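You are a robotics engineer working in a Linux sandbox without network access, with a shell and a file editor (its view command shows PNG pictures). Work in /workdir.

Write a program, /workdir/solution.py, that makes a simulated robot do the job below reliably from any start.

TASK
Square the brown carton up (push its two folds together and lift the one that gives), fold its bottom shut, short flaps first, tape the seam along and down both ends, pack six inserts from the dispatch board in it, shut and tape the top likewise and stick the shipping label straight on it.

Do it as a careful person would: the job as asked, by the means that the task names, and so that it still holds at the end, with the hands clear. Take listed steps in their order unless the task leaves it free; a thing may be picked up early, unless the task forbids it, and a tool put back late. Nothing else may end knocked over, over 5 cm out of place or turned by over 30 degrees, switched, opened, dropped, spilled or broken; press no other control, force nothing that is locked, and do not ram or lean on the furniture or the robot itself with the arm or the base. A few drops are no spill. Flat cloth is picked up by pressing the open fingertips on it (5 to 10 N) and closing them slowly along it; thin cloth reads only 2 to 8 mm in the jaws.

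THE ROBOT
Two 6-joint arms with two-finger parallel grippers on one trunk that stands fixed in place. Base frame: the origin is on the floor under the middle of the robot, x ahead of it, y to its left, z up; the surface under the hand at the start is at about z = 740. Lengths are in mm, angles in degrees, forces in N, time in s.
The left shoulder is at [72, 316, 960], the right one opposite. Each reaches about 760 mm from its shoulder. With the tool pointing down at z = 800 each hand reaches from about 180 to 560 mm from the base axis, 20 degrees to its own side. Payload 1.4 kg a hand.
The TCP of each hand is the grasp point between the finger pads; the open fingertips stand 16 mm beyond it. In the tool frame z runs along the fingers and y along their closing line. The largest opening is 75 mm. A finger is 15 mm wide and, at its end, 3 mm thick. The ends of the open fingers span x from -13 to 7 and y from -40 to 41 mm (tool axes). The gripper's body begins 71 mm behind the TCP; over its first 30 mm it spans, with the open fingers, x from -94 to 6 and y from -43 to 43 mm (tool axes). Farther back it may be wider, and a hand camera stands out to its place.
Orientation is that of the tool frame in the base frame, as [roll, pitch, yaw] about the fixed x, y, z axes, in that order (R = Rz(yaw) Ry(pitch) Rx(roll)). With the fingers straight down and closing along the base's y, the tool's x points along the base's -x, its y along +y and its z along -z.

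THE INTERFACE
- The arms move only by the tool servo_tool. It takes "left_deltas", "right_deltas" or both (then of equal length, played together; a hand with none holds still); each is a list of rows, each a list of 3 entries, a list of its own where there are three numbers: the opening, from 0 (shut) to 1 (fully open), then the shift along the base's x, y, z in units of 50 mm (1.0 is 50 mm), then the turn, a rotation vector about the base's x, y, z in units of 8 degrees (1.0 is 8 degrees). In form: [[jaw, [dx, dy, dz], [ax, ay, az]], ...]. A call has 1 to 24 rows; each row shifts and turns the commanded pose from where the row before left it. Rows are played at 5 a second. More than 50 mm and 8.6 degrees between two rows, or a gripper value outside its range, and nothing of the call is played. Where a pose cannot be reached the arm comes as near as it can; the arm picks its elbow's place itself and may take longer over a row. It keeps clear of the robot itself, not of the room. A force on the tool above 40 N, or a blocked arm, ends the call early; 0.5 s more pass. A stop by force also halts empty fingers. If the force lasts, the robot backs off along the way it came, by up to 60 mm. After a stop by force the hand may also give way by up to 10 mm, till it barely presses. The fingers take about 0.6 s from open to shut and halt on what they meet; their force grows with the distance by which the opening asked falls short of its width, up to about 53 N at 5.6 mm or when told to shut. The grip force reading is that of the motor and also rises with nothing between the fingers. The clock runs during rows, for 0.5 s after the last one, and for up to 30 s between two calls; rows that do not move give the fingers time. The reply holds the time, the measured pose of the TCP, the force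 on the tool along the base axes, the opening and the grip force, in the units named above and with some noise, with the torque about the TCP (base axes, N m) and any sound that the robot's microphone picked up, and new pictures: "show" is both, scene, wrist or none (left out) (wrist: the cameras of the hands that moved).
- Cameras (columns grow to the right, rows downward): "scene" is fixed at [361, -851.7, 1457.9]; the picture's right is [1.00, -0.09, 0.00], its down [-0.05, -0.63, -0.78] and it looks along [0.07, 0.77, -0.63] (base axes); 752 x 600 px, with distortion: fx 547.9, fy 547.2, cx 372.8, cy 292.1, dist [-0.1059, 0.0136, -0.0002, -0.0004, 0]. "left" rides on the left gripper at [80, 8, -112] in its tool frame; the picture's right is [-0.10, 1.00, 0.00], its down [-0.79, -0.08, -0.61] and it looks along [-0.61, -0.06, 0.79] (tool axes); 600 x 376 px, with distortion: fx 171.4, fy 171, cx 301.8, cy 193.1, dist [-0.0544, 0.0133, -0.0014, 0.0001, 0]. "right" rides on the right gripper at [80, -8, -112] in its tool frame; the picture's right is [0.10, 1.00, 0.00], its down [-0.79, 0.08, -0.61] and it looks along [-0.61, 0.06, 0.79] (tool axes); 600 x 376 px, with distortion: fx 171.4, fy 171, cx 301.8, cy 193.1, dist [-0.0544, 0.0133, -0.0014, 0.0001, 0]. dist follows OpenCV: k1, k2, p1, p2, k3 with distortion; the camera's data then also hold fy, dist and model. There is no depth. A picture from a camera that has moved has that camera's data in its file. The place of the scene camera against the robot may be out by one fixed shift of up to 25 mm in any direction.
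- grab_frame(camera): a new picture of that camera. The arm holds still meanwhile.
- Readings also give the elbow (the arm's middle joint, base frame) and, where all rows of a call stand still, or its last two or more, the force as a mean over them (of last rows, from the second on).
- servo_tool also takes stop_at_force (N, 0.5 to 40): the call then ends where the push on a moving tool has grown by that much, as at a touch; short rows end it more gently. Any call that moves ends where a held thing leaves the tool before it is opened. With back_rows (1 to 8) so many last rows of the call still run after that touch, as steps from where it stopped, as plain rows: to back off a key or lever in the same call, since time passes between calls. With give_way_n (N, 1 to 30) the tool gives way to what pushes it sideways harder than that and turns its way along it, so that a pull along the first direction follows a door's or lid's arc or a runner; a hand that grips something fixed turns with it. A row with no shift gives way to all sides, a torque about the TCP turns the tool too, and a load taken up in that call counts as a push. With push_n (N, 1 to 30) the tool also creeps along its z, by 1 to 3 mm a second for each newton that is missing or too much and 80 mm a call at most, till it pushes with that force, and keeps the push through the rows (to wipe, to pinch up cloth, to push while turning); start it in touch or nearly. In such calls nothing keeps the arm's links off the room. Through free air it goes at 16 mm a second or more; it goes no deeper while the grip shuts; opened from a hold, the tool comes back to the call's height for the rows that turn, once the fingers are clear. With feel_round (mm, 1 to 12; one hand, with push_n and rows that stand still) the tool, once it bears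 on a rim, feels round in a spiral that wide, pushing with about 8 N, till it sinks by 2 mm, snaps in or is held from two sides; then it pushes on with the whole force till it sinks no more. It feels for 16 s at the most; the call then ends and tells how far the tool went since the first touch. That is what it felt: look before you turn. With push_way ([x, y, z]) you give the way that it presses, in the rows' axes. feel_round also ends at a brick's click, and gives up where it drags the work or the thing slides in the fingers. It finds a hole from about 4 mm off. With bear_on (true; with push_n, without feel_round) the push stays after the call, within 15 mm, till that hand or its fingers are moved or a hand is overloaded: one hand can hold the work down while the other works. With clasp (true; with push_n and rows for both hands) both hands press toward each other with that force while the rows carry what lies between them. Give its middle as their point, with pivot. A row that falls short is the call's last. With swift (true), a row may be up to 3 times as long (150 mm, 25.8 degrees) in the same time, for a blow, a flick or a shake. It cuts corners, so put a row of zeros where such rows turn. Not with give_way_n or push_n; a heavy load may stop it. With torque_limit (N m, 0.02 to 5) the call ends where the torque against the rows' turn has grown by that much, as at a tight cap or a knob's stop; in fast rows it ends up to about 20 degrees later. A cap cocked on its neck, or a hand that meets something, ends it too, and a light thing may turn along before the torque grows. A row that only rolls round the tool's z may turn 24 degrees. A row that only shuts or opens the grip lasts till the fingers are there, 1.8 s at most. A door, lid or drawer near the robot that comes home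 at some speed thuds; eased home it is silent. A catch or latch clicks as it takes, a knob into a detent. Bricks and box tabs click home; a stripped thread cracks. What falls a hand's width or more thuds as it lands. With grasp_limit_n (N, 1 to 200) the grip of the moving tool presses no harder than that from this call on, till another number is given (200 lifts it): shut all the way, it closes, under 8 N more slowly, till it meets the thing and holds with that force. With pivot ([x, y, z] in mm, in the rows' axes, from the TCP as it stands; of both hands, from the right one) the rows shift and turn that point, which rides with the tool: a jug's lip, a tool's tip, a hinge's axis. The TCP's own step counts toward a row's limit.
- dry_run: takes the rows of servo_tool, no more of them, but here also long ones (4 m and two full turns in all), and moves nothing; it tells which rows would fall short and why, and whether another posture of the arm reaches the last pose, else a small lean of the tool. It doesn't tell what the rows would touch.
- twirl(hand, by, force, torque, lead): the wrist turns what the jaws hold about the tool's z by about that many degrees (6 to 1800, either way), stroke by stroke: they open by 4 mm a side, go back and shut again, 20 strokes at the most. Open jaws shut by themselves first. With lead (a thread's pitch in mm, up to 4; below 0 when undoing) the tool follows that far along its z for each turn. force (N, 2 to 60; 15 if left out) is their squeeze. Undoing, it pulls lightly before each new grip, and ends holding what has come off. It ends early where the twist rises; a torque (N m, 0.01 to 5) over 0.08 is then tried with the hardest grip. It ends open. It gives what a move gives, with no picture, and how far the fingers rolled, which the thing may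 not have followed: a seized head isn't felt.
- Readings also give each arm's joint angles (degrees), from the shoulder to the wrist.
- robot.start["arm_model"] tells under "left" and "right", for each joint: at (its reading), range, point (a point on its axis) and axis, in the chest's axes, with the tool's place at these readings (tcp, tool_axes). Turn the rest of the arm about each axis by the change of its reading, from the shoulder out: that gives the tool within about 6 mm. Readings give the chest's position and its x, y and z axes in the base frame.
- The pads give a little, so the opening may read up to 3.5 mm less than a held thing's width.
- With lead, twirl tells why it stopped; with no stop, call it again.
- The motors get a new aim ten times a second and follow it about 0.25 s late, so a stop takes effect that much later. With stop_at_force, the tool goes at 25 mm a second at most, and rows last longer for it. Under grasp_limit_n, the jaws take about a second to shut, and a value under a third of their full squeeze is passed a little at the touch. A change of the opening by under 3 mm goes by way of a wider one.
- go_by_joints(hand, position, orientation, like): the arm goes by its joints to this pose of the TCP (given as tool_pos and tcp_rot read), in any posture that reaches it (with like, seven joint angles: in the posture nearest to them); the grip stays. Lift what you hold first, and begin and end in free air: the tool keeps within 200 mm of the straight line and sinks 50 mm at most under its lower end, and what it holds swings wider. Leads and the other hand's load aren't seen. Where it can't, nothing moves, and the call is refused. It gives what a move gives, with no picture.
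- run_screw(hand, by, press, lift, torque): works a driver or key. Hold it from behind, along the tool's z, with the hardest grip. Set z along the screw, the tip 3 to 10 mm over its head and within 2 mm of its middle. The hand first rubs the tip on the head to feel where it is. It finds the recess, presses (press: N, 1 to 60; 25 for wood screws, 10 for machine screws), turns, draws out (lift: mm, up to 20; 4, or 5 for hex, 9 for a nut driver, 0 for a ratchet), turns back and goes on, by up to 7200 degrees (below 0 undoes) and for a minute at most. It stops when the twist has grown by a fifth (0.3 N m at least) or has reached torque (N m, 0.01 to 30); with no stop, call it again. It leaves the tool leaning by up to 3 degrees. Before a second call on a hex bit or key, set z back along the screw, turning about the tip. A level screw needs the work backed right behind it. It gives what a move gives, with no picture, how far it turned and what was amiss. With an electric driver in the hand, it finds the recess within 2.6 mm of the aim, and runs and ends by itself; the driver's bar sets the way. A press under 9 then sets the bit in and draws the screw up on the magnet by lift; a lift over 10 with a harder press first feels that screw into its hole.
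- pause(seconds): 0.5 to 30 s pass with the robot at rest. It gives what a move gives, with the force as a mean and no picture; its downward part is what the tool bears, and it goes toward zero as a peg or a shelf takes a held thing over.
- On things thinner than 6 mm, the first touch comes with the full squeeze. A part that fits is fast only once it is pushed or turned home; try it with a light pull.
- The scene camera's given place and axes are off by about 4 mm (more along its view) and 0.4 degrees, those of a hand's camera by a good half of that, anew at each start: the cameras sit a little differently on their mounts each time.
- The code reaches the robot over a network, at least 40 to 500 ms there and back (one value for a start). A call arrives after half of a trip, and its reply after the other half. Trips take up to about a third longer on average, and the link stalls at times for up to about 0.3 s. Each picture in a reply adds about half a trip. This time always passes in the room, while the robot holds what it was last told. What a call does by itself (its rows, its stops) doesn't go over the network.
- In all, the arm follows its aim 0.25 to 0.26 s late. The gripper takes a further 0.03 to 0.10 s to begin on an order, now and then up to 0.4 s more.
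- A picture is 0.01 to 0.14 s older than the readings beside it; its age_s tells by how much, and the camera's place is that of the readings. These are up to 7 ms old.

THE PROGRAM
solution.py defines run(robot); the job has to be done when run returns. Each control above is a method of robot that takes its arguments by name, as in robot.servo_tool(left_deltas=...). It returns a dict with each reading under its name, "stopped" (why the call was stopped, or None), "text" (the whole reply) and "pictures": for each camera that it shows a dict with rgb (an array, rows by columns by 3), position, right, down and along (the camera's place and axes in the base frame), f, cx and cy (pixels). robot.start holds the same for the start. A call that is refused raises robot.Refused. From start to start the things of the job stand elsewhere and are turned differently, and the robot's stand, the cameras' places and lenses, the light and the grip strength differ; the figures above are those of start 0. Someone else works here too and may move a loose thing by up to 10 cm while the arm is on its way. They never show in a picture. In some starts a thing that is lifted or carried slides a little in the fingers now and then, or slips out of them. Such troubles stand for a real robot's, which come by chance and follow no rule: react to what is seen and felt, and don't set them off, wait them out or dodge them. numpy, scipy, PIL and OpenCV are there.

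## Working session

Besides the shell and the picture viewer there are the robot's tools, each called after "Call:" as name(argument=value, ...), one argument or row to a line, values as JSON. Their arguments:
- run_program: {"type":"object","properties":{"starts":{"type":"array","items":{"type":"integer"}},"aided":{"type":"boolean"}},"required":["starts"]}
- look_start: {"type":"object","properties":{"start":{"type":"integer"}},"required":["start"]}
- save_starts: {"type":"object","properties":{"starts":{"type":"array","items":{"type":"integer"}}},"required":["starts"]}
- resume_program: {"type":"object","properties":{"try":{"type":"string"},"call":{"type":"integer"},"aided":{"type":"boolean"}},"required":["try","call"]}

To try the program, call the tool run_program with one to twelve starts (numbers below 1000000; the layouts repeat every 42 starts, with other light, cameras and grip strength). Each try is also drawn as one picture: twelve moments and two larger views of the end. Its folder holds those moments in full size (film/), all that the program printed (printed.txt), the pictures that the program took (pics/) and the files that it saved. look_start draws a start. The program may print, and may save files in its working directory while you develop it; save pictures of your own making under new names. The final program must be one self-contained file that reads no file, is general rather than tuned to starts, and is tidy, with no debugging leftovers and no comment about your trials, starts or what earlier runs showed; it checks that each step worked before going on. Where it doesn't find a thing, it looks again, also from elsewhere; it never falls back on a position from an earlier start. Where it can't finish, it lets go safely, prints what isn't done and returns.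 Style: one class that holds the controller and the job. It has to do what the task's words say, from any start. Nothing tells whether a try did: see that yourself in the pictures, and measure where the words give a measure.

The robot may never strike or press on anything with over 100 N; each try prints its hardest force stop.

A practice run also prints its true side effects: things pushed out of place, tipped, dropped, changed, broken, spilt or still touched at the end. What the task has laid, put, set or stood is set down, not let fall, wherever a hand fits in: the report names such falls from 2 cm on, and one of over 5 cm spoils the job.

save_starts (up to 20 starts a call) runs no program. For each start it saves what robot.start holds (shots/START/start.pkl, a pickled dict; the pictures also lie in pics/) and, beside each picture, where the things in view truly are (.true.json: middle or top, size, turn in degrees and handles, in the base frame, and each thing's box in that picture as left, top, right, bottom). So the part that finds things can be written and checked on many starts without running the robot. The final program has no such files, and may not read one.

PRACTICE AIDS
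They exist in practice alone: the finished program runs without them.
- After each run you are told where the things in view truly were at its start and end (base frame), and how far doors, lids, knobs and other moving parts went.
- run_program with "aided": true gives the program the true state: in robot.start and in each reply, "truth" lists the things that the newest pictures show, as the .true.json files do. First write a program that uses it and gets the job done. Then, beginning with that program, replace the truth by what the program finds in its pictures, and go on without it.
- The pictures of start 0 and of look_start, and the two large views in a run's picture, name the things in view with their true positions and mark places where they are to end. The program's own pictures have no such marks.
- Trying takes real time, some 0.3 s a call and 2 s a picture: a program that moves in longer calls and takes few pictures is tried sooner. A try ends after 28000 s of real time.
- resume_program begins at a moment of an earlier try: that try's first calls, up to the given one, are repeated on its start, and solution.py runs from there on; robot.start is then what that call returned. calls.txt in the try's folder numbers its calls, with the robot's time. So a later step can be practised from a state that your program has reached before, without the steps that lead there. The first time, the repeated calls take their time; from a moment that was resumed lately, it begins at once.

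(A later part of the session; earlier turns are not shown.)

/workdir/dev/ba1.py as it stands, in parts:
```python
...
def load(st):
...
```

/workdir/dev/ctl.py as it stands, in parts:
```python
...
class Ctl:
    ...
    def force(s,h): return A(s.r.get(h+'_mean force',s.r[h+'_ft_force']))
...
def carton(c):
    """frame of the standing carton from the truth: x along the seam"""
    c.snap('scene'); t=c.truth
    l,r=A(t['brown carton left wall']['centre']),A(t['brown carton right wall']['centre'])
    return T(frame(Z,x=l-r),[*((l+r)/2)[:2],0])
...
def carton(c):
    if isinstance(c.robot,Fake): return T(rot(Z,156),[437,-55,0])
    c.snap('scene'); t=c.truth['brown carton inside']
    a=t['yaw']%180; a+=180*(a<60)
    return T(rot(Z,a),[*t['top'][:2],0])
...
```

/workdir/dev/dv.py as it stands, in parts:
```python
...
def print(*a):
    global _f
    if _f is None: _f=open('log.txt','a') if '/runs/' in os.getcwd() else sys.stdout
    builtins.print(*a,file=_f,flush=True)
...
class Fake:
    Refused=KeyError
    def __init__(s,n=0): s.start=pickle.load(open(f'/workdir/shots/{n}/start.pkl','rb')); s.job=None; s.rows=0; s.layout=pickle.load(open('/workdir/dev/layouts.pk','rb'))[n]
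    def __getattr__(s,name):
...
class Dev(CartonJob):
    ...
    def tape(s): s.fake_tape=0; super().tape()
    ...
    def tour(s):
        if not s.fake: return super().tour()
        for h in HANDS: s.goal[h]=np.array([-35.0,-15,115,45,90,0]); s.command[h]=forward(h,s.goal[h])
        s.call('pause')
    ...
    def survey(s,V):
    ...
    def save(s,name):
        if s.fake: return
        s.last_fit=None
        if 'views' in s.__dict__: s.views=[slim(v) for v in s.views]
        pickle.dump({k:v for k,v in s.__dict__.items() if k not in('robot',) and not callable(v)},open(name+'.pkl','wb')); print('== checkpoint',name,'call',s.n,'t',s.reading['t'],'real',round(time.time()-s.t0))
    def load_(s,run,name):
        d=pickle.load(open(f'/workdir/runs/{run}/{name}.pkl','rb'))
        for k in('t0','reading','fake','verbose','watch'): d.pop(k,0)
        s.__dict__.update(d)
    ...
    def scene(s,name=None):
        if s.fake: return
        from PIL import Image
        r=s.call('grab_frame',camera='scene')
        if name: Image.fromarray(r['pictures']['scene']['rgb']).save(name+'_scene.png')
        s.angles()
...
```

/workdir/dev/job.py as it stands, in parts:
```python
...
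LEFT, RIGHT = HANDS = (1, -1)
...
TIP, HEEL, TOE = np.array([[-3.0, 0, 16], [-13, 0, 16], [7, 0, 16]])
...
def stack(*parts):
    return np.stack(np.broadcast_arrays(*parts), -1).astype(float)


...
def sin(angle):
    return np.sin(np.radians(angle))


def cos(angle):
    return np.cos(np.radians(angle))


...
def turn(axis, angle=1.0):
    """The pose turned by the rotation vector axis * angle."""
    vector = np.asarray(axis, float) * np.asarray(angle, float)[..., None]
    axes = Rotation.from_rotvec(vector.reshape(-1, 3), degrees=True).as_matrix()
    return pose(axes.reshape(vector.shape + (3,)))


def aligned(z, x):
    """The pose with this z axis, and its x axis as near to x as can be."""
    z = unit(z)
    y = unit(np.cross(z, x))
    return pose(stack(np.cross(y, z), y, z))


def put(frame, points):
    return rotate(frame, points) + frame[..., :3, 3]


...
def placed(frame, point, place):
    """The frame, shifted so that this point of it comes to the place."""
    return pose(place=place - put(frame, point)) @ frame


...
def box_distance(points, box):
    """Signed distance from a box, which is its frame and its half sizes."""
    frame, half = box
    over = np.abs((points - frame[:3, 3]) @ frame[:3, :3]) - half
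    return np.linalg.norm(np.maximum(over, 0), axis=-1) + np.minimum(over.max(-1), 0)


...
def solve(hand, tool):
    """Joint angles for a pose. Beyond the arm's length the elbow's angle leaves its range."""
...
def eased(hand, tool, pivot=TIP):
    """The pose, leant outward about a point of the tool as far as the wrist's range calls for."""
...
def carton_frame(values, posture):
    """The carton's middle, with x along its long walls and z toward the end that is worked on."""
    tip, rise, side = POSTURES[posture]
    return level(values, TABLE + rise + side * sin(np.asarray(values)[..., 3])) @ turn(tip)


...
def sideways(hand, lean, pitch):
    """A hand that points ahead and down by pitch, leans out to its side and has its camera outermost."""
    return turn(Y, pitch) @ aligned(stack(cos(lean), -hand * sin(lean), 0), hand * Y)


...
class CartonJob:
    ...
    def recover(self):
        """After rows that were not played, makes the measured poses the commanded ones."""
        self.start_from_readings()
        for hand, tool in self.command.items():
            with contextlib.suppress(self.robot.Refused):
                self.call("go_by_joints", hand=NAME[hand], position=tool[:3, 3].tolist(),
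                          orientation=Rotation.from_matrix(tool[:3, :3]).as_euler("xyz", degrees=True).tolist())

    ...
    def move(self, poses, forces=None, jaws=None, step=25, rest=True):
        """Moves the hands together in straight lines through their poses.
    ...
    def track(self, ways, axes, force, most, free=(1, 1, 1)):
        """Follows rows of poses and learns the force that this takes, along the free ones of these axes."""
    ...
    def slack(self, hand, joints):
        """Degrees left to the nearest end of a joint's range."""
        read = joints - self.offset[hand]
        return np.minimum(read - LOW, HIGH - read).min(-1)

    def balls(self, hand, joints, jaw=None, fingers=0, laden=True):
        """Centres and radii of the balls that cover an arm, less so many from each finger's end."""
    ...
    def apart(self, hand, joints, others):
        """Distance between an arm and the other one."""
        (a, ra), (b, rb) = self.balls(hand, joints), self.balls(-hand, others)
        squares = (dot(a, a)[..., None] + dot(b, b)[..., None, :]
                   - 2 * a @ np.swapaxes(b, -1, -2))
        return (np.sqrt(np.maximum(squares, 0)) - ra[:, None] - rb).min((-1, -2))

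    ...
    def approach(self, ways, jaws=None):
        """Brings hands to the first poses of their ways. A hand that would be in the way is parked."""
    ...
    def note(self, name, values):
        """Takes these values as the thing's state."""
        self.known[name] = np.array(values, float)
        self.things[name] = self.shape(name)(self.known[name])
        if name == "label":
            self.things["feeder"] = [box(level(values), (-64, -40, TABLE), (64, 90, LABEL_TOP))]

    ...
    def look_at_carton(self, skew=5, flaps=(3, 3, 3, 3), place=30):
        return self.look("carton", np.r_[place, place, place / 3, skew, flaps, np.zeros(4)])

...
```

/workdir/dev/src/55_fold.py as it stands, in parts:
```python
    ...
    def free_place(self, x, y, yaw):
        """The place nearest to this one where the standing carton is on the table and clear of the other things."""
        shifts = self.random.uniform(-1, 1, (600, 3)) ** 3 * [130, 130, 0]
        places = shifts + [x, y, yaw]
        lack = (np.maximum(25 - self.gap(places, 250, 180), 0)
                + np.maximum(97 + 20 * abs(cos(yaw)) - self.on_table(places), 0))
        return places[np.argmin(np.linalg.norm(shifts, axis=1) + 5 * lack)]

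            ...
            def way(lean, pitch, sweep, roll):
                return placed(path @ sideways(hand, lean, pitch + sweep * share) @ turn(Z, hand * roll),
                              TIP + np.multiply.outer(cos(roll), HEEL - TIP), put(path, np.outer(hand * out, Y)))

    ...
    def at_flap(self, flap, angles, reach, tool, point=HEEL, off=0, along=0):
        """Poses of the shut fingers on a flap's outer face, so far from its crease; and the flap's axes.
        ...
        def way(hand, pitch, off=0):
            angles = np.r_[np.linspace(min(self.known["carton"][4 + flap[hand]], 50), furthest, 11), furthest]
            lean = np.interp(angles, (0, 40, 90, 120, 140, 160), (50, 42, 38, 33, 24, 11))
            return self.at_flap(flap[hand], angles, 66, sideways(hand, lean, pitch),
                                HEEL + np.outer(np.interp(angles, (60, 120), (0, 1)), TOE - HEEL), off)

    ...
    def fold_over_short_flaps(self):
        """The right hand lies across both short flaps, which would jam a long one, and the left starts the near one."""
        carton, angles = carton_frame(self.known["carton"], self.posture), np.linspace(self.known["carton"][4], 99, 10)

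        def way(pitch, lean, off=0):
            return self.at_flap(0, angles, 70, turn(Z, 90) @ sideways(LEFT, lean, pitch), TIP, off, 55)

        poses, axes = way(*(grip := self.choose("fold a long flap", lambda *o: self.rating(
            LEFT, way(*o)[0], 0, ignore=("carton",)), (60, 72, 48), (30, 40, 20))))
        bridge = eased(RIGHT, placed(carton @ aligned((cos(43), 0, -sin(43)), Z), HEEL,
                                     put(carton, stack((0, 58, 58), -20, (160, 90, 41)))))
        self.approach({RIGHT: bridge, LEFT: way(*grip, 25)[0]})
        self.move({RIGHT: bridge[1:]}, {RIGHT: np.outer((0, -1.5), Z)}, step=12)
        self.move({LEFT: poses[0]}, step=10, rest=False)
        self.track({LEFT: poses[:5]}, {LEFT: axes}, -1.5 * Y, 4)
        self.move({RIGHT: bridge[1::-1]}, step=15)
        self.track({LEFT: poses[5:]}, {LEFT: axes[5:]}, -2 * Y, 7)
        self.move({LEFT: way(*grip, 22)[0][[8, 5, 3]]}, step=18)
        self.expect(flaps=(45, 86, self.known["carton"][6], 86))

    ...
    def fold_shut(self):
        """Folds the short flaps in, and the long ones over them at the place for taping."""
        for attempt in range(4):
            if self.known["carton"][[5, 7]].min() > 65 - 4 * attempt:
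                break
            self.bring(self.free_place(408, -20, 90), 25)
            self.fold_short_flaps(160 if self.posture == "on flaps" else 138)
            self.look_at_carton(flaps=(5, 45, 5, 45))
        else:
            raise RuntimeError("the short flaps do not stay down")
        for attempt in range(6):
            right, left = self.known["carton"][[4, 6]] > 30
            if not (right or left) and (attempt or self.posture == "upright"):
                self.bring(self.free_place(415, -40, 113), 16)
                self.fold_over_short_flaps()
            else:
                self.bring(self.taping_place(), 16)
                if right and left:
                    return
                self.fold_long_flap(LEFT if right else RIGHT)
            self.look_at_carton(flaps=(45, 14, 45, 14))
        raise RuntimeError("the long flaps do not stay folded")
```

```bash
cd /workdir; python3 - <<'E'
p='dev/src/55_fold.py'; s=open(p).read()
s=s.replace('''carton @ aligned((cos(43), 0, -sin(43)), Z), HEEL,
                                     put(carton, stack((0, 58, 58), -20, (160, 90, 41)))))''','''carton @ aligned((cos(50), 0, -sin(50)), Z), HEEL,
                                     put(carton, stack((20, 58, 58), -10, (150, 85, 37)))))''')
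s=s.replace('np.outer((0, -1.5), Z)}, step=12)','np.outer((0, -3), Z)}, step=12)')
s=s.replace('TIP, off, 55)','TIP, off, 30)').replace('(60, 72, 48), (30, 40, 20))))','(60, 68, 50), (42, 55, 30))))')
open(p,'w').write(s)
E
bash dev/build; python3 - <<'E'
import sys; sys.path.insert(0,'/workdir/dev')
from dv import *
c=Dev(Fake(21)); c.tour(); c.survey(None); c.posture='upright'; c.jaw={1:0,-1:0}
c.note('carton',np.r_[412,-41,109,90,0,95,0,95,np.full(4,90)]); carton=carton_frame(c.known['carton'],'upright')
for sl,ac in((43,-20),(50,-10),(50,0)):
    B=placed(carton@aligned((cos(sl),0,-sin(sl)),Z),HEEL,put(carton,stack(58,ac,45))); ce,r=c.balls(RIGHT,solve(RIGHT,B),0)
    builtins.print([(int((box_distance(ce,p)-r).min()),int((box_distance(ce,p)-r).argmin())-len(r)) for p in c.things['carton'][4:8]], c.apart(LEFT,solve(LEFT,c.at_flap(0,np.linspace(0,44,5),70,turn(Z,90)@sideways(LEFT,42,60),TIP,0,30)[0]),solve(RIGHT,B)))
E
cat > solution.py <<'E'
import sys; sys.path.insert(0,'/workdir/dev')
from dv import *
@guarded
def run(c):
    c.load_('052_start21','before')
    c.verbose=c.watch=True; c.fold_over_short_flaps(); c.verbose=c.watch=False
    c.look_at_carton(flaps=(45,14,45,14))
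    if c.known['carton'][4]<30: return
    c.fold_shut(); c.scene('d'); c.save('folded')
    c.tape(); c.scene('e'); c.save('top')
E
python3 -c "
import pickle; d=pickle.load(open('/workdir/runs/052_start21/before.pkl','rb')); print(d['n'])"; grep -n checkpoint runs/052_start21/log.txt
```

```text
[(59, -22), (4, -44), (-24, -1), (0, -36)] [73.  61.3 50.2 40.6 33.6]
[(49, -22), (3, -44), (-4, -1), (11, -36)] [59.3 47.4 36.4 27.5 22.3]
[(39, -22), (3, -44), (0, -1), (11, -36)] [50.4 38.9 28.6 20.9 14.5]
849
11:== checkpoint before call 687 t 1371.7 real 195
50:== checkpoint before call 741 t 1459.7 real 367
89:== checkpoint before call 795 t 1545.9 real 553
127:== checkpoint before call 849 t 1625.5 real 728
172:== checkpoint died call 878 t 1666.1 real 822
```

```bash
cd /workdir; sed -i 's/stack((20, 58, 58), -10, (150, 85, 37))/stack((20, 58, 58), -6, (150, 85, 37))/' dev/src/55_fold.py; bash dev/build; cat > solution.py <<'E'
import sys; sys.path.insert(0,'/workdir/dev')
from dv import *
@guarded
def run(c):
    c.load_('051_start21','packed'); c.n=687; c.recover(); c.note('carton',[412,-40.9,108.7,91.3,1.7,75.2,-0.7,79.5,90,90,90,90])
    c.verbose=c.watch=True; c.fold_over_short_flaps(); c.verbose=c.watch=False
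    c.look_at_carton(flaps=(45,14,45,14))
    if c.known['carton'][4]<30: return
    c.fold_shut(); c.scene('d'); c.save('folded')
    c.tape(); c.scene('e'); c.save('top')
E
```

```text
(no output)
```

Call:
resume_program(
  try="052_start21",
  call=687,
  aided=true,
)

```text
start 21: the program ran to its end; ended at 1436 s after 41 calls; force stops 0; side effects: none; picture: runs/055_start21/film.png
truly, at the start (base frame, mm): insert middle [332.0, 259.0, 765.0], turned 91.0 degrees; brown carton inside top [428.0, 14.0, 828.0], turned -116.0 degrees; insert middle [532.0, 349.0, 765.0], turned 90.0 degrees; insert middle [433.0, 263.0, 765.0], turned 92.0 degrees; insert middle [535.0, 267.0, 765.0], turned 93.0 degrees; insert middle [328.0, 341.0, 765.0], turned 93.0 degrees; insert middle [430.0, 345.0, 765.0], turned 94.0 degrees; shipping label middle [495.0, -529.0, 823.0], turned -91.0 degrees; brown carton back bottom flap middle [308.0, -117.0, 752.0], turned to 0.0 degrees (shut 90.0, open 0.0); brown carton front bottom flap middle [383.0, 36.0, 742.0], turned to 0.0 degrees (shut 90.0, open 0.0); brown carton right bottom flap middle [296.0, -150.0, 745.0], turned to -0.0 degrees (shut 90.0, open 0.0); brown carton left bottom flap middle [402.0, 65.0, 749.0], turned to 0.0 degrees (shut 90.0, open 0.0); brown carton back wall middle [393.0, -158.0, 752.0], turned to 178.0 degrees (shut 90.0, open 0.0); dispatch board middle [436.0, 304.0, 744.0], turned 92.0 degrees; brown carton right wall middle [377.0, -190.0, 745.0], turned to 2.0 degrees (shut 90.0, open 0.0); brown carton left wall middle [483.0, 26.0, 749.0], turned to 2.0 degrees (shut 90.0, open 0.0)
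truly, at the end (base frame, mm): brown carton middle [581.0, -26.0, 792.0], turned -84.0 degrees; insert middle [457.0, 36.0, 764.0], turned -176.0 degrees; insert middle [522.0, 42.0, 764.0], turned -176.0 degrees; insert middle [522.0, -34.0, 762.0], turned 8.0 degrees; insert middle [470.0, -42.0, 778.0], turned 5.0 degrees; shipping label middle [496.0, -529.0, 823.0], turned -91.0 degrees; brown carton right top flap middle [502.0, -117.0, 841.0], turned to 88.1 degrees (shut 90.0, open 0.0); brown carton back top flap middle [422.0, -50.0, 884.0], turned to 17.3 degrees (shut 90.0, open 0.0); brown carton right wall middle [508.0, -160.0, 792.0], turned to 87.7 degrees (shut 90.0, open 0.0); brown carton back wall middle [409.0, -52.0, 792.0], turned to 92.3 degrees (shut 90.0, open 0.0); brown carton front top flap middle [581.0, -26.0, 886.0], turned to 0.2 degrees (shut 90.0, open 0.0); brown carton left top flap middle [488.0, 40.0, 847.0], turned to 79.7 degrees (shut 90.0, open 0.0); brown carton left wall middle [482.0, 82.0, 792.0], turned to 87.7 degrees (shut 90.0, open 0.0); brown carton front bottom flap middle [538.0, -31.0, 742.0], turned to 90.0 degrees (shut 90.0, open 0.0); brown carton left bottom flap middle [488.0, 39.0, 745.0], turned to 89.7 degrees (shut 90.0, open 0.0); taping board middle [451.0, -459.0, 744.0], turned -91.0 degrees
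truly, parts that move: brown carton back bottom flap turns from 90 (shut) to 0 (open) degrees: 0 at the start, 0 to 90 on the way, 90 at the end; brown carton front bottom flap turns from 90 (shut) to 0 (open) degrees: 0 at the start, 0 to 90 on the way, 90 at the end; brown carton right bottom flap turns from 90 (shut) to 0 (open) degrees: -0 at the start, -0 to 89.7 on the way, 89.7 at the end; brown carton left bottom flap turns from 90 (shut) to 0 (open) degrees: 0 at the start, 0 to 89.7 on the way, 89.7 at the end; brown carton back wall turns from 90 (shut) to 0 (open) degrees: 178 at the start, 92.2 to 178 on the way, 92.3 at the end; brown carton right wall turns from 90 (shut) to 0 (open) degrees: 2 at the start, 2 to 87.8 on the way, 87.7 at the end; brown carton left wall turns from 90 (shut) to 0 (open) degrees: 2 at the start, 2 to 87.8 on the way, 87.7 at the end; brown carton back top flap turns from 90 (shut) to 0 (open) degrees: 1.3 at the start, -0.4 to 36.4 on the way, 17.3 at the end
```

```bash
cd /workdir; bash dev/lg 200 | sed 's/ bW=92//g; s/ [lr]W=88//g; s/ tilt 90//g; s/ [lrfb]B=90//g; s/ t=[0-9]* |//' | grep -v "heard: rip" | head -60
```

```text
# 055_start21
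 choose fold a long flap [60 42] 1.06
[697] fold_over_short_flaps:1239 r p[393.3 20.9 830.9] e[3.4 2.3 5.5] o0 = [412.4 -40.7 792 -68.5] lT=99
[699] fold_over_short_flaps:1240 l p[317.6 -41.3 911.9] e[3 -0.8 2.2] o0 = [412.4 -40.7 792 -68.5] lT=99
[701] track:464 l p[318.5 -41.7 912.5] e[2.2 -0.5 1.5] o0 = [412.4 -40.7 792 -68.5] lT=99
[703] track:464 l p[325.9 -39.3 911.4] e[7.2 1.4 1.4] o0 = [412.4 -40.7 792 -68.5] bT=7 lT=99
[705] track:464 l p[331.7 -40.5 905.9] e[13.4 6.6 3.2] o0 = [412.4 -40.7 792 -68.5] bT=13 lT=99
[707] track:464 l p[341.6 -38.4 901.3] e[14.7 8.3 1.8] o0 = [412.4 -40.7 792 -68.5] bT=23 lT=99
[709] track:464 l p[352.3 -41.3 897.3] e[13.8 14.5 -2.4] o0 = [412.4 -40.7 792 -68.5] bT=34 lT=99
[711] fold_over_short_flaps:1242 r p[410.2 -16.2 935.8] e[-1.4 3.4 13.6] o0 = [414.9 -39.7 792 -69.3] bT=32 lT=82 rT=88
[713] track:464 l p[352.4 -46.2 887.4] e[22 22.2 -2.4] o0 = [414.9 -39.7 792 -69.3] bT=36 lT=83 rT=89
[715] track:464 l p[371 -19.3 860.8] e[9.7 -2.6 12.9] o0 = [457.4 -23.5 792 -80.8] bT=21 lT=80 rT=88
[717] track:464 l p[371 -12.2 845.3] e[13.9 -8.2 15.9] o0 = [460.9 -22.4 792 -82.1] bT=17 lT=80 rT=88
[719] track:464 l p[382.9 -16.6 845.1] e[4 -3.2 3.1] o0 = [473 -25.6 792 -81.2] bT=17 lT=80 rT=88
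[721] track:464 l p[389.8 -22.1 845.2] e[-3.4 2.1 -10.2] o0 = [480.6 -28.4 792 -79.8] bT=17 lT=80 rT=88
[723] fold_over_short_flaps:1244 l p[338.9 -38.8 914.5] e[0.1 2.8 0.9] o0 = [480.6 -28.4 792 -79.8] bT=17 lT=80 rT=88
 look carton [442 -34.3 101.4 87.4 67.1 80 -18.1 90.5 90 90 90 90] 0.19
 look wide carton [483 -29.9 98.1 93.9 17.6 79 1.2 84.5 90 90 90 90] 0.52 = [480.6 -28.4 792 97.7] bT=17 lT=80 rT=88
```

```bash
cd /workdir; python3 - <<'E'
import sys; sys.path.insert(0,'/workdir/dev')
from dv import *
c=Dev(Fake(21)); c.tour(); c.survey(None); c.posture='upright'; c.jaw={1:0,-1:0}
for psi in(120,128):
  for ac,ab in((-45,-10),(-58,-15),(-62,-20),(-66,-15)):
    o=f'{psi} {ac} {ab}'
    for a in(45,55,65):
        c.note('carton',np.r_[418,-45,psi,90,a,95,0,95,np.full(4,90)]); carton=carton_frame(c.known['carton'],'upright')
        B=placed(carton@turn(Z,ab)@aligned((cos(48),0,-sin(48)),Z),HEEL,put(carton,stack(55,ac,42))); q=solve(RIGHT,B); ce,r=c.balls(RIGHT,q,0)
        W=c.at_flap(0,np.array([a]),72,turn(Z,90)@sideways(LEFT,42,60),TIP,0,30)[0]
        o+=f' | near {(box_distance(ce,c.things["carton"][4])-r).min():.0f} ap {c.apart(LEFT,solve(LEFT,W),q)[0]:.0f}'
    builtins.print(o,'far',(box_distance(ce,c.things['carton'][6])-r).min().round(),'slack',c.slack(RIGHT,q).round(),c.slack(LEFT,solve(LEFT,W)).round())
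E
```

```text
120 -45 -10 | near 11 ap 36 | near -1 ap 32 | near -8 ap 32 far -16.0 slack 21.0 [52.]
120 -58 -15 | near 17 ap 41 | near 5 ap 36 | near -5 ap 35 far -11.0 slack 14.0 [52.]
120 -62 -20 | near 14 ap 38 | near 2 ap 33 | near -8 ap 32 far -4.0 slack 7.0 [52.]
120 -66 -15 | near 24 ap 48 | near 13 ap 42 | near 2 ap 41 far -10.0 slack 14.0 [52.]
128 -45 -10 | near 11 ap 36 | near -1 ap 32 | near -8 ap 32 far -24.0 slack 28.0 [57.]
128 -58 -15 | near 17 ap 41 | near 5 ap 36 | near -5 ap 35 far -18.0 slack 24.0 [57.]
128 -62 -20 | near 14 ap 38 | near 2 ap 33 | near -8 ap 32 far -11.0 slack 17.0 [57.]
128 -66 -15 | near 24 ap 42 | near 13 ap 42 | near 2 ap 41 far -17.0 slack 24.0 [57.]
```

```bash
cd /workdir; python3 - <<'E'
p='dev/src/55_fold.py'; s=open(p).read()
a=s.index('        bridge = eased(RIGHT'); b=s.index('        self.move({LEFT: way(*grip, 22)')
s=s[:a]+'''        bridge = eased(RIGHT, placed(carton @ turn(Z, -16) @ aligned((cos(48), 0, -sin(48)), Z), HEEL,
                                     put(carton, [(25, -30, 155), (55, -60, 85), (55, -63, 39)])))
        self.approach({RIGHT: bridge, LEFT: way(*grip, 25)[0]})
        self.move({RIGHT: bridge[1:]}, {RIGHT: np.outer((0, -3), Z)}, step=12)
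        self.move({LEFT: poses[0]}, step=10, rest=False)
        self.track({LEFT: poses[np.r_[:7, 6]]}, {LEFT: axes[np.r_[:7, 6]]}, (0, -2.5, -1), 7)
        self.move({RIGHT: bridge[1::-1]}, step=15)
        self.track({LEFT: poses[7:]}, {LEFT: axes[7:]}, self.force[LEFT] @ axes[6, :3, :3], 8)
'''+s[b:]
s=s.replace('self.free_place(415, -40, 113)','self.free_place(418, -45, 120)').replace('self.at_flap(0, angles, 70,','self.at_flap(0, angles, 68,')
open(p,'w').write(s)
E
bash dev/build; sed -i 's/c.verbose=c.watch=True; c.fold/c.bring(c.free_place(418,-45,120),16); c.save("before"); c.verbose=c.watch=True; c.fold/' solution.py; cat solution.py | tail -7
```

```text
def run(c):
    c.load_('051_start21','packed'); c.n=687; c.recover(); c.note('carton',[412,-40.9,108.7,91.3,1.7,75.2,-0.7,79.5,90,90,90,90])
    c.bring(c.free_place(418,-45,120),16); c.save("before"); c.verbose=c.watch=True; c.fold_over_short_flaps(); c.verbose=c.watch=False
    c.look_at_carton(flaps=(45,14,45,14))
    if c.known['carton'][4]<30: return
    c.fold_shut(); c.scene('d'); c.save('folded')
    c.tape(); c.scene('e'); c.save('top')
```

Call:
resume_program(
  try="052_start21",
  call=687,
  aided=true,
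)

```text
start 21: the program ran to its end; ended at 1470 s after 61 calls; force stops 0; side effects: none; picture: runs/056_start21/film.png
truly, at the start (base frame, mm): insert middle [332.0, 259.0, 765.0], turned 91.0 degrees; brown carton inside top [428.0, 14.0, 828.0], turned -116.0 degrees; insert middle [532.0, 349.0, 765.0], turned 90.0 degrees; insert middle [433.0, 263.0, 765.0], turned 92.0 degrees; insert middle [535.0, 267.0, 765.0], turned 93.0 degrees; insert middle [328.0, 341.0, 765.0], turned 93.0 degrees; insert middle [430.0, 345.0, 765.0], turned 94.0 degrees; shipping label middle [495.0, -529.0, 823.0], turned -91.0 degrees; brown carton back bottom flap middle [308.0, -117.0, 752.0], turned to 0.0 degrees (shut 90.0, open 0.0); brown carton front bottom flap middle [383.0, 36.0, 742.0], turned to 0.0 degrees (shut 90.0, open 0.0); brown carton right bottom flap middle [296.0, -150.0, 745.0], turned to -0.0 degrees (shut 90.0, open 0.0); brown carton left bottom flap middle [402.0, 65.0, 749.0], turned to 0.0 degrees (shut 90.0, open 0.0); brown carton back wall middle [393.0, -158.0, 752.0], turned to 178.0 degrees (shut 90.0, open 0.0); dispatch board middle [436.0, 304.0, 744.0], turned 92.0 degrees; brown carton right wall middle [377.0, -190.0, 745.0], turned to 2.0 degrees (shut 90.0, open 0.0); brown carton left wall middle [483.0, 26.0, 749.0], turned to 2.0 degrees (shut 90.0, open 0.0)
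truly, at the end (base frame, mm): brown carton middle [581.0, -16.0, 792.0], turned -78.0 degrees; insert middle [451.0, 33.0, 764.0], turned -170.0 degrees; insert middle [515.0, 45.0, 764.0], turned -169.0 degrees; insert middle [523.0, -30.0, 762.0], turned 14.0 degrees; insert middle [472.0, -44.0, 777.0], turned 12.0 degrees; shipping label middle [496.0, -529.0, 823.0], turned -91.0 degrees; brown carton back top flap middle [416.0, -59.0, 886.0], turned to 4.8 degrees (shut 90.0, open 0.0); brown carton right top flap middle [512.0, -115.0, 841.0], turned to 87.4 degrees (shut 90.0, open 0.0); brown carton right wall middle [523.0, -157.0, 792.0], turned to 87.8 degrees (shut 90.0, open 0.0); brown carton back wall middle [413.0, -59.0, 792.0], turned to 92.2 degrees (shut 90.0, open 0.0); brown carton left top flap middle [481.0, 40.0, 847.0], turned to 79.7 degrees (shut 90.0, open 0.0); brown carton left wall middle [470.0, 81.0, 792.0], turned to 87.8 degrees (shut 90.0, open 0.0); brown carton front top flap middle [581.0, -16.0, 886.0], turned to 0.3 degrees (shut 90.0, open 0.0); brown carton left bottom flap middle [481.0, 39.0, 745.0], turned to 89.7 degrees (shut 90.0, open 0.0); brown carton front bottom flap middle [539.0, -25.0, 742.0], turned to 90.0 degrees (shut 90.0, open 0.0); taping board middle [451.0, -459.0, 744.0], turned -91.0 degrees
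truly, parts that move: brown carton back bottom flap turns from 90 (shut) to 0 (open) degrees: 0 at the start, 0 to 90 on the way, 90 at the end; brown carton front bottom flap turns from 90 (shut) to 0 (open) degrees: 0 at the start, 0 to 90 on the way, 90 at the end; brown carton right bottom flap turns from 90 (shut) to 0 (open) degrees: -0 at the start, -0 to 89.7 on the way, 89.7 at the end; brown carton left bottom flap turns from 90 (shut) to 0 (open) degrees: 0 at the start, 0 to 89.7 on the way, 89.7 at the end; brown carton back wall turns from 90 (shut) to 0 (open) degrees: 178 at the start, 92.2 to 178 on the way, 92.2 at the end; brown carton right wall turns from 90 (shut) to 0 (open) degrees: 2 at the start, 2 to 87.8 on the way, 87.8 at the end; brown carton left wall turns from 90 (shut) to 0 (open) degrees: 2 at the start, 2 to 87.8 on the way, 87.8 at the end; brown carton back top flap turns from 90 (shut) to 0 (open) degrees: 0.6 at the start, 0.5 to 16.9 on the way, 4.8 at the end
```

```bash
cd /workdir; bash dev/lg 200 | sed 's/ bW=92//g; s/ [lr]W=88//g; s/ tilt 90//g; s/ [lrfb]B=90//g; s/ t=[0-9]* |//' | grep -v "heard: rip" | head -70
```

```text
# 056_start21
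 choose drag 1 [0 0 20 180] 1.03
 look carton [419.5 -50.3 118.1 91.3 1.2 78.4 -0.1 79.6 90 90 90 90] 0.5 = [418.2 -50.1 792 118.4] lT=80 rT=80
== checkpoint before call 707 t 1404.0 real 56
 choose fold a long flap [60 42] 1.06
[715] fold_over_short_flaps:1239 r p[442.9 30.4 831] e[4.8 4.8 7.7] o0 = [418.2 -50.6 792 -59.8] lT=98 rT=101
[717] fold_over_short_flaps:1240 l p[326.1 -65.9 909.9] e[2.9 -0.7 2.2] o0 = [418.2 -50.6 792 -59.8] lT=98 rT=101
[719] track:464 l p[326.8 -65.3 909.1] e[2.2 -1.3 2.9] o0 = [418.2 -50.6 792 -59.8] bT=3 lT=98 rT=101
[721] track:464 l p[332.9 -61.4 908.6] e[7.4 0.9 2.3] o0 = [418.7 -50.1 792 118.1] bT=9 lT=98 rT=101
[723] track:464 l p[340.8 -57.4 906.5] e[10.5 2.7 0.9] o0 = [423.1 -48.5 792 117.8] bT=13 lT=98 rT=101
[725] track:464 l p[349.4 -56.5 896.4] e[12 7.1 5.3] o0 = [430.5 -44.2 792 115.5] bT=13 lT=97 rT=100
[727] track:464 l p[357.4 -56 890.4] e[13 11.5 3.3] o0 = [437.9 -41.5 792 114.3] bT=17 lT=97 rT=100
[729] track:464 l p[363.4 -48.3 875.5] e[14.5 7.8 8.6] o0 = [453.2 -33.6 792 108.5] bT=10 lT=98 rT=99
[731] track:464 l p[367.8 -37.1 854.5] e[16 -0.3 18.6] o0 = [460.1 -30.9 792 106.1] bT=6 lT=98 rT=100
[733] track:464 l p[369 -34.8 851.7] e[14.7 -2.6 21.3] o0 = [460.1 -30.9 792 106.1] bT=6 lT=98 rT=100
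[735] fold_over_short_flaps:1242 r p[430.4 -6.2 949.5] e[2.3 -0.6 5.2] o0 = [471 -25.1 792 -76.1] bT=5 lT=80 rT=87
[737] track:464 l p[381.9 -22.3 845] e[5.8 -13 15.9] o0 = [472.5 -24.6 792 -76.5] bT=5 lT=80 rT=87
[739] track:464 l p[387.9 -28.5 845] e[1.5 -5.9 3.2] o0 = [478 -25.9 792 -74.8] bT=5 lT=80 rT=87
[741] track:464 l p[392.4 -36.2 845] e[-3.3 1.6 -9.7] o0 = [482.5 -26.8 792 -74.1] bT=5 lT=80 rT=87
[743] fold_over_short_flaps:1244 l p[344.7 -56.6 908.9] e[0.6 -1.3 4.9] o0 = [482.1 -27.3 792 104.1] bT=5 lT=80 rT=87
 look carton [449.5 -39.5 108.2 90 12.4 79.5 -25.4 80.6 90 90 90 90] 0.2
 look wide carton [484 -29.3 104.8 91.5 5.1 80 3.2 84 90 90 90 90] 0.46 = [482.1 -27.3 792 104.1] bT=5 lT=80 rT=87
```

```bash
cd /workdir; ls; ls dev dev/src; wc -l dev/src/*.py; cat dev/src/00_head.py dev/src/10_geo.py
```

```text
dev
pics
runs
shots
solution.py
start0
dev:
__pycache__
all.py
ba1.py
ba2.py
ba3.py
ba4.py
ba5.py
body.py
build
conv.py
ctl.py
dv.py
fake
fastik.py
geo.py
id1.py
id2.py
job.py
kin.py
lay.py
lay2.py
layouts.pk
lg
mklay.py
mont.py
seelook.py
src
survey0.pk
survey1.pk
survey2.pk
survey3.pk
survey4.pk
survey5.pk
survey6.pk
t_cal.py
t_cal2.py
t_cal3.py
t_fit.py
t_leaf.py
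t_mos.py
t_sur.py
views.pk
vis.py

dev/src:
00_head.py
10_geo.py
15_shapes.py
20_arm.py
30_cam.py
40_fit.py
50_square.py
55_fold.py
58_pick.py
60_tape.py
70_pack.py
99_end.py
   52 dev/src/00_head.py
  166 dev/src/10_geo.py
   89 dev/src/15_shapes.py
  299 dev/src/20_arm.py
  182 dev/src/30_cam.py
  158 dev/src/40_fit.py
  168 dev/src/50_square.py
  163 dev/src/55_fold.py
   97 dev/src/58_pick.py
  132 dev/src/60_tape.py
   68 dev/src/70_pack.py
    4 dev/src/99_end.py
 1578 total
"""Squares up, tapes, packs, shuts and labels a carton with two soft arms.

Lengths are in mm, angles in degrees and forces in N. A pose is a 4 x 4 matrix in the base
frame. A hand is LEFT or RIGHT, which is also the sign of y on its side.
"""
import contextlib
import itertools

import cv2
import numpy as np
from scipy.sparse.csgraph import dijkstra
from scipy.spatial.transform import Rotation

LEFT, RIGHT = HANDS = (1, -1)
NAME = {LEFT: "left", RIGHT: "right"}
X, Y, Z = np.eye(3)

# The arms: link lengths, joint ranges, and how the soft joints behave.
SHOULDER, UPPER_ARM, FOREARM, WRIST_LINK, ELBOW_BEND = 20.0, 264.0, 252.2, 74.1, 13.77
WRIST = np.array([-44.0, 0, -166.2])
LOW = np.array([-147.0, -87, 21, -87, 4, -117])
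HIGH = np.array([172.0, 117, 174, 87, 176, 117])
STIFFNESS = np.array([80.0, 80, 80, 10, 10, 10])  # N m per radian
FRICTION = np.array([0.35, 0.95, 0.95, 0.9, 1.05, 0.9])  # how far a joint trails its aim
FLEX = np.array([0.1, 0.03, 0.04, 0.08, 0.11, 0.12])  # unread yield per degree of that trail

# Points of the shut fingers' end, and balls (x, y, z, radius) that cover the hand.
TIP, HEEL, TOE = np.array([[-3.0, 0, 16], [-13, 0, 16], [7, 0, 16]])
FINGER = np.array([(-8, 1, 12, 4), (2, 1, 12, 4), (-13, 2, 0, 6), (0, 2, 0, 6), (-22, 3, -16, 8),
                   (-3, 5, -16, 9), (-38, 5, -34, 10), (-6, 8, -35, 12), (-72, 6, -58, 11),
                   (-42, 9, -55, 14), (-8, 12, -57, 15)], float)
PALM = np.array([(x, y, -86, 21) for x in (-76, -44, -12) for y in (-25, 25)]
                + [(-44, 0, -120, 35), (-44, 0, -160, 38), (-44, 0, -195, 32), (15, 0, -115, 11),
                   (38, 0, -115, 11), (60, 0, -115, 12), (86, 0, -119, 24)], float)

TABLE = 740.0
BOARD_TOP = 748.0
INSERT_TOP = 782.0
LABEL_TOP = 823.0
GUN_HEIGHT = 777.0
# The tape gun in its own frame: roller, weight, centre of gravity, and balls that cover it.
ROLLER, GUN_WEIGHT, GUN_BALANCE = np.array([141.0, -50, 0]), 3.5, np.array([20.0, 0, 0])
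GUN_BALLS = np.array([(x, -18.5, 0, 19) for x in (-138, -105, -30)] + [(105, -25, 0, 25), (141, -50, -12, 14), (141, -50, 12, 14)]
                     + [(36 + x, 8 + y, 0, 27) for x, y in ((31, 0), (15, 27), (-15, 27), (-31, 0), (-15, -27), (15, -27))])
ON_TOP, ON_WALL = 65.3, 136.3  # the roller's middle from the carton's, as it rolls on these
FLAP, FLAP_NOTCH = 86.0, (1.0, 3.0)
# How the carton can rest: its turn from standing, and its middle's height with square and sheared walls.
POSTURES = {"lying": (-90 * X, 3.7, 85), "on flaps": (0 * X, 137, 0), "on end": (90 * Y, 3.7, 120),
            "upright": (0 * X, 53, 0)}
INSERT_WEIGHT, INSERT_BALLS = 0.5, np.array([(x, y, 17, 21) for x in (-8, 8) for y in (-20, 20)])
INSERTS = [f"insert {number}" for number in range(1, 7)]
SURE = 0.4  # the share of its edges that shows a thing to be there


def unit(v):
    v = np.asarray(v, float)
    return v / (np.linalg.norm(v, axis=-1, keepdims=True) + 1e-12)


def stack(*parts):
    return np.stack(np.broadcast_arrays(*parts), -1).astype(float)


def dot(a, b):
    return (a * b).sum(-1)


def sin(angle):
    return np.sin(np.radians(angle))


def cos(angle):
    return np.cos(np.radians(angle))


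def heading(v):
    return np.degrees(np.arctan2(v[..., 1], v[..., 0]))


def wrap(angle, period=360):
    return (angle + period / 2) % period - period / 2


def pose(axes=np.eye(3), place=(0, 0, 0)):
    out = np.zeros(np.broadcast_shapes(np.shape(axes)[:-2], np.shape(place)[:-1]) + (4, 4))
    out[..., :3, :3], out[..., :3, 3], out[..., 3, 3] = axes, place, 1
    return out


def shift(x=0, y=0, z=0):
    return pose(place=stack(x, y, z))


def turn(axis, angle=1.0):
    """The pose turned by the rotation vector axis * angle."""
    vector = np.asarray(axis, float) * np.asarray(angle, float)[..., None]
    axes = Rotation.from_rotvec(vector.reshape(-1, 3), degrees=True).as_matrix()
    return pose(axes.reshape(vector.shape + (3,)))


def aligned(z, x):
    """The pose with this z axis, and its x axis as near to x as can be."""
    z = unit(z)
    y = unit(np.cross(z, x))
    return pose(stack(np.cross(y, z), y, z))


def put(frame, points):
    return rotate(frame, points) + frame[..., :3, 3]


def rotate(frame, vectors):
    return (frame[..., :3, :3] @ np.asarray(vectors, float)[..., None])[..., 0]


def placed(frame, point, place):
    """The frame, shifted so that this point of it comes to the place."""
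    return pose(place=place - put(frame, point)) @ frame


def inverse(frame):
    return np.linalg.inv(frame)


def twist(a, b):
    """Shift and rotation vector that lead from pose a to pose b."""
    axes = b[..., :3, :3] @ np.swapaxes(a[..., :3, :3], -1, -2)
    vector = Rotation.from_matrix(axes.reshape(-1, 3, 3)).as_rotvec(degrees=True)
    return b[..., :3, 3] - a[..., :3, 3], vector.reshape(axes.shape[:-1])


def blend(a, b, share, pivot=(0, 0, 0)):
    share = np.asarray(share, float)
    place = put(a, pivot) + share[..., None] * (put(b, pivot) - put(a, pivot))
    return placed(turn(twist(a, b)[1], share) @ a, pivot, place)


def box_distance(points, box):
    """Signed distance from a box, which is its frame and its half sizes."""
    frame, half = box
    over = np.abs((points - frame[:3, 3]) @ frame[:3, :3]) - half
    return np.linalg.norm(np.maximum(over, 0), axis=-1) + np.minimum(over.max(-1), 0)


def box(frame, low, high):
    return frame @ pose(place=np.add(low, high) / 2), np.subtract(high, low) / 2


def chain(hand, joints):
    """The tool's pose, and the places of shoulder, elbow, forearm's end and wrist motor."""
    base, lift, elbow, pitch, swing, roll = np.moveaxis(np.asarray(joints, float), -1, 0)
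    out = stack(cos(base), -hand * sin(base), 0)
    across = np.cross(Z, out)

    def along(rise):
        return cos(rise)[..., None] * out + sin(rise)[..., None] * Z

    a = np.array([60, 300 * hand, 960]) + SHOULDER * out
    b = a + UPPER_ARM * along(90 - lift)
    c = b + FOREARM * along(90 - lift - elbow + ELBOW_BEND)
    link, under = along(90 - lift - elbow - pitch), along(-lift - elbow - pitch)
    z = sin(swing)[..., None] * link - hand * cos(swing)[..., None] * across
    x = cos(roll)[..., None] * under - hand * sin(roll)[..., None] * np.cross(z, under)
    wrist = c + WRIST_LINK * link
    return placed(aligned(z, x), WRIST, wrist), (a, b, c, wrist - 66 * under)


def nominal_mount(hand):
    return shift(79.6, 8 * hand, -112.3) @ aligned((-0.6093, -0.0595 * hand, 0.7907),
                                                   (-0.0975 * hand, 0.9952, 0))


def forward(hand, joints):
    return chain(hand, joints)[0]


def solve(hand, tool):
    """Joint angles for a pose. Beyond the arm's length the elbow's angle leaves its range."""
    wrist = put(tool, WRIST) - [60, 300 * hand, 960]
    out = unit(wrist * [1, 1, 0])
    across = np.cross(Z, out)
    x, z = tool[..., :3, 0], tool[..., :3, 2]
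    link = unit(z - across * dot(z, across)[..., None])
    end = wrist - WRIST_LINK * link - SHOULDER * out
    span = np.linalg.norm(end, axis=-1)
    bend = (span ** 2 - UPPER_ARM ** 2 - FOREARM ** 2) / (2 * UPPER_ARM * FOREARM)
    bend = np.degrees(np.arccos(np.clip(bend, -1, 1)))
    rise = heading(stack(dot(end, out), end[..., 2])) + heading(
        stack(UPPER_ARM + FOREARM * cos(bend), FOREARM * sin(bend)))
    elbow = bend + ELBOW_BEND - np.maximum(span - UPPER_ARM - FOREARM, 0) / 3
    pitch = wrap(rise - bend - ELBOW_BEND - heading(stack(dot(link, out), link[..., 2])))
    swing = heading(stack(-hand * dot(z, across), dot(z, link)))
    under = np.cross(across, link)
    roll = heading(stack(dot(under, x), -hand * dot(np.cross(under, x), z)))
    return stack(-hand * heading(out), 90 - rise, elbow, pitch, swing, roll)


def eased(hand, tool, pivot=TIP):
    """The pose, leant outward about a point of the tool as far as the wrist's range calls for."""
    for _ in range(6):
        joints = solve(hand, tool)
        axis = stack(-hand * sin(joints[..., 0]), -cos(joints[..., 0]), 0)
        lean = 0.6 * np.maximum(np.maximum(joints[..., 3] - 76, 2 * (38 - joints[..., 2])).clip(None, 20), 0)
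        tool = placed(turn(axis, lean) @ tool, pivot, put(tool, pivot))
    return tool


def jacobian(hand, joints, point):
    """Shift of a point of the tool per degree of each joint, a row for each."""
    joints = np.asarray(joints)[..., None, :]
    return (put(forward(hand, joints + 0.01 * np.eye(6)), point)
            - put(forward(hand, joints), point)) / 0.01


def lean_for(hand, joints, point, force):
    """How far the joints' aims must lead for this point of the tool to exert the force."""
    torque = dot(jacobian(hand, joints, point), np.asarray(force, float)[..., None, :])
    return np.degrees(np.degrees(torque) / 1000 / STIFFNESS) * (1 + FLEX)
```

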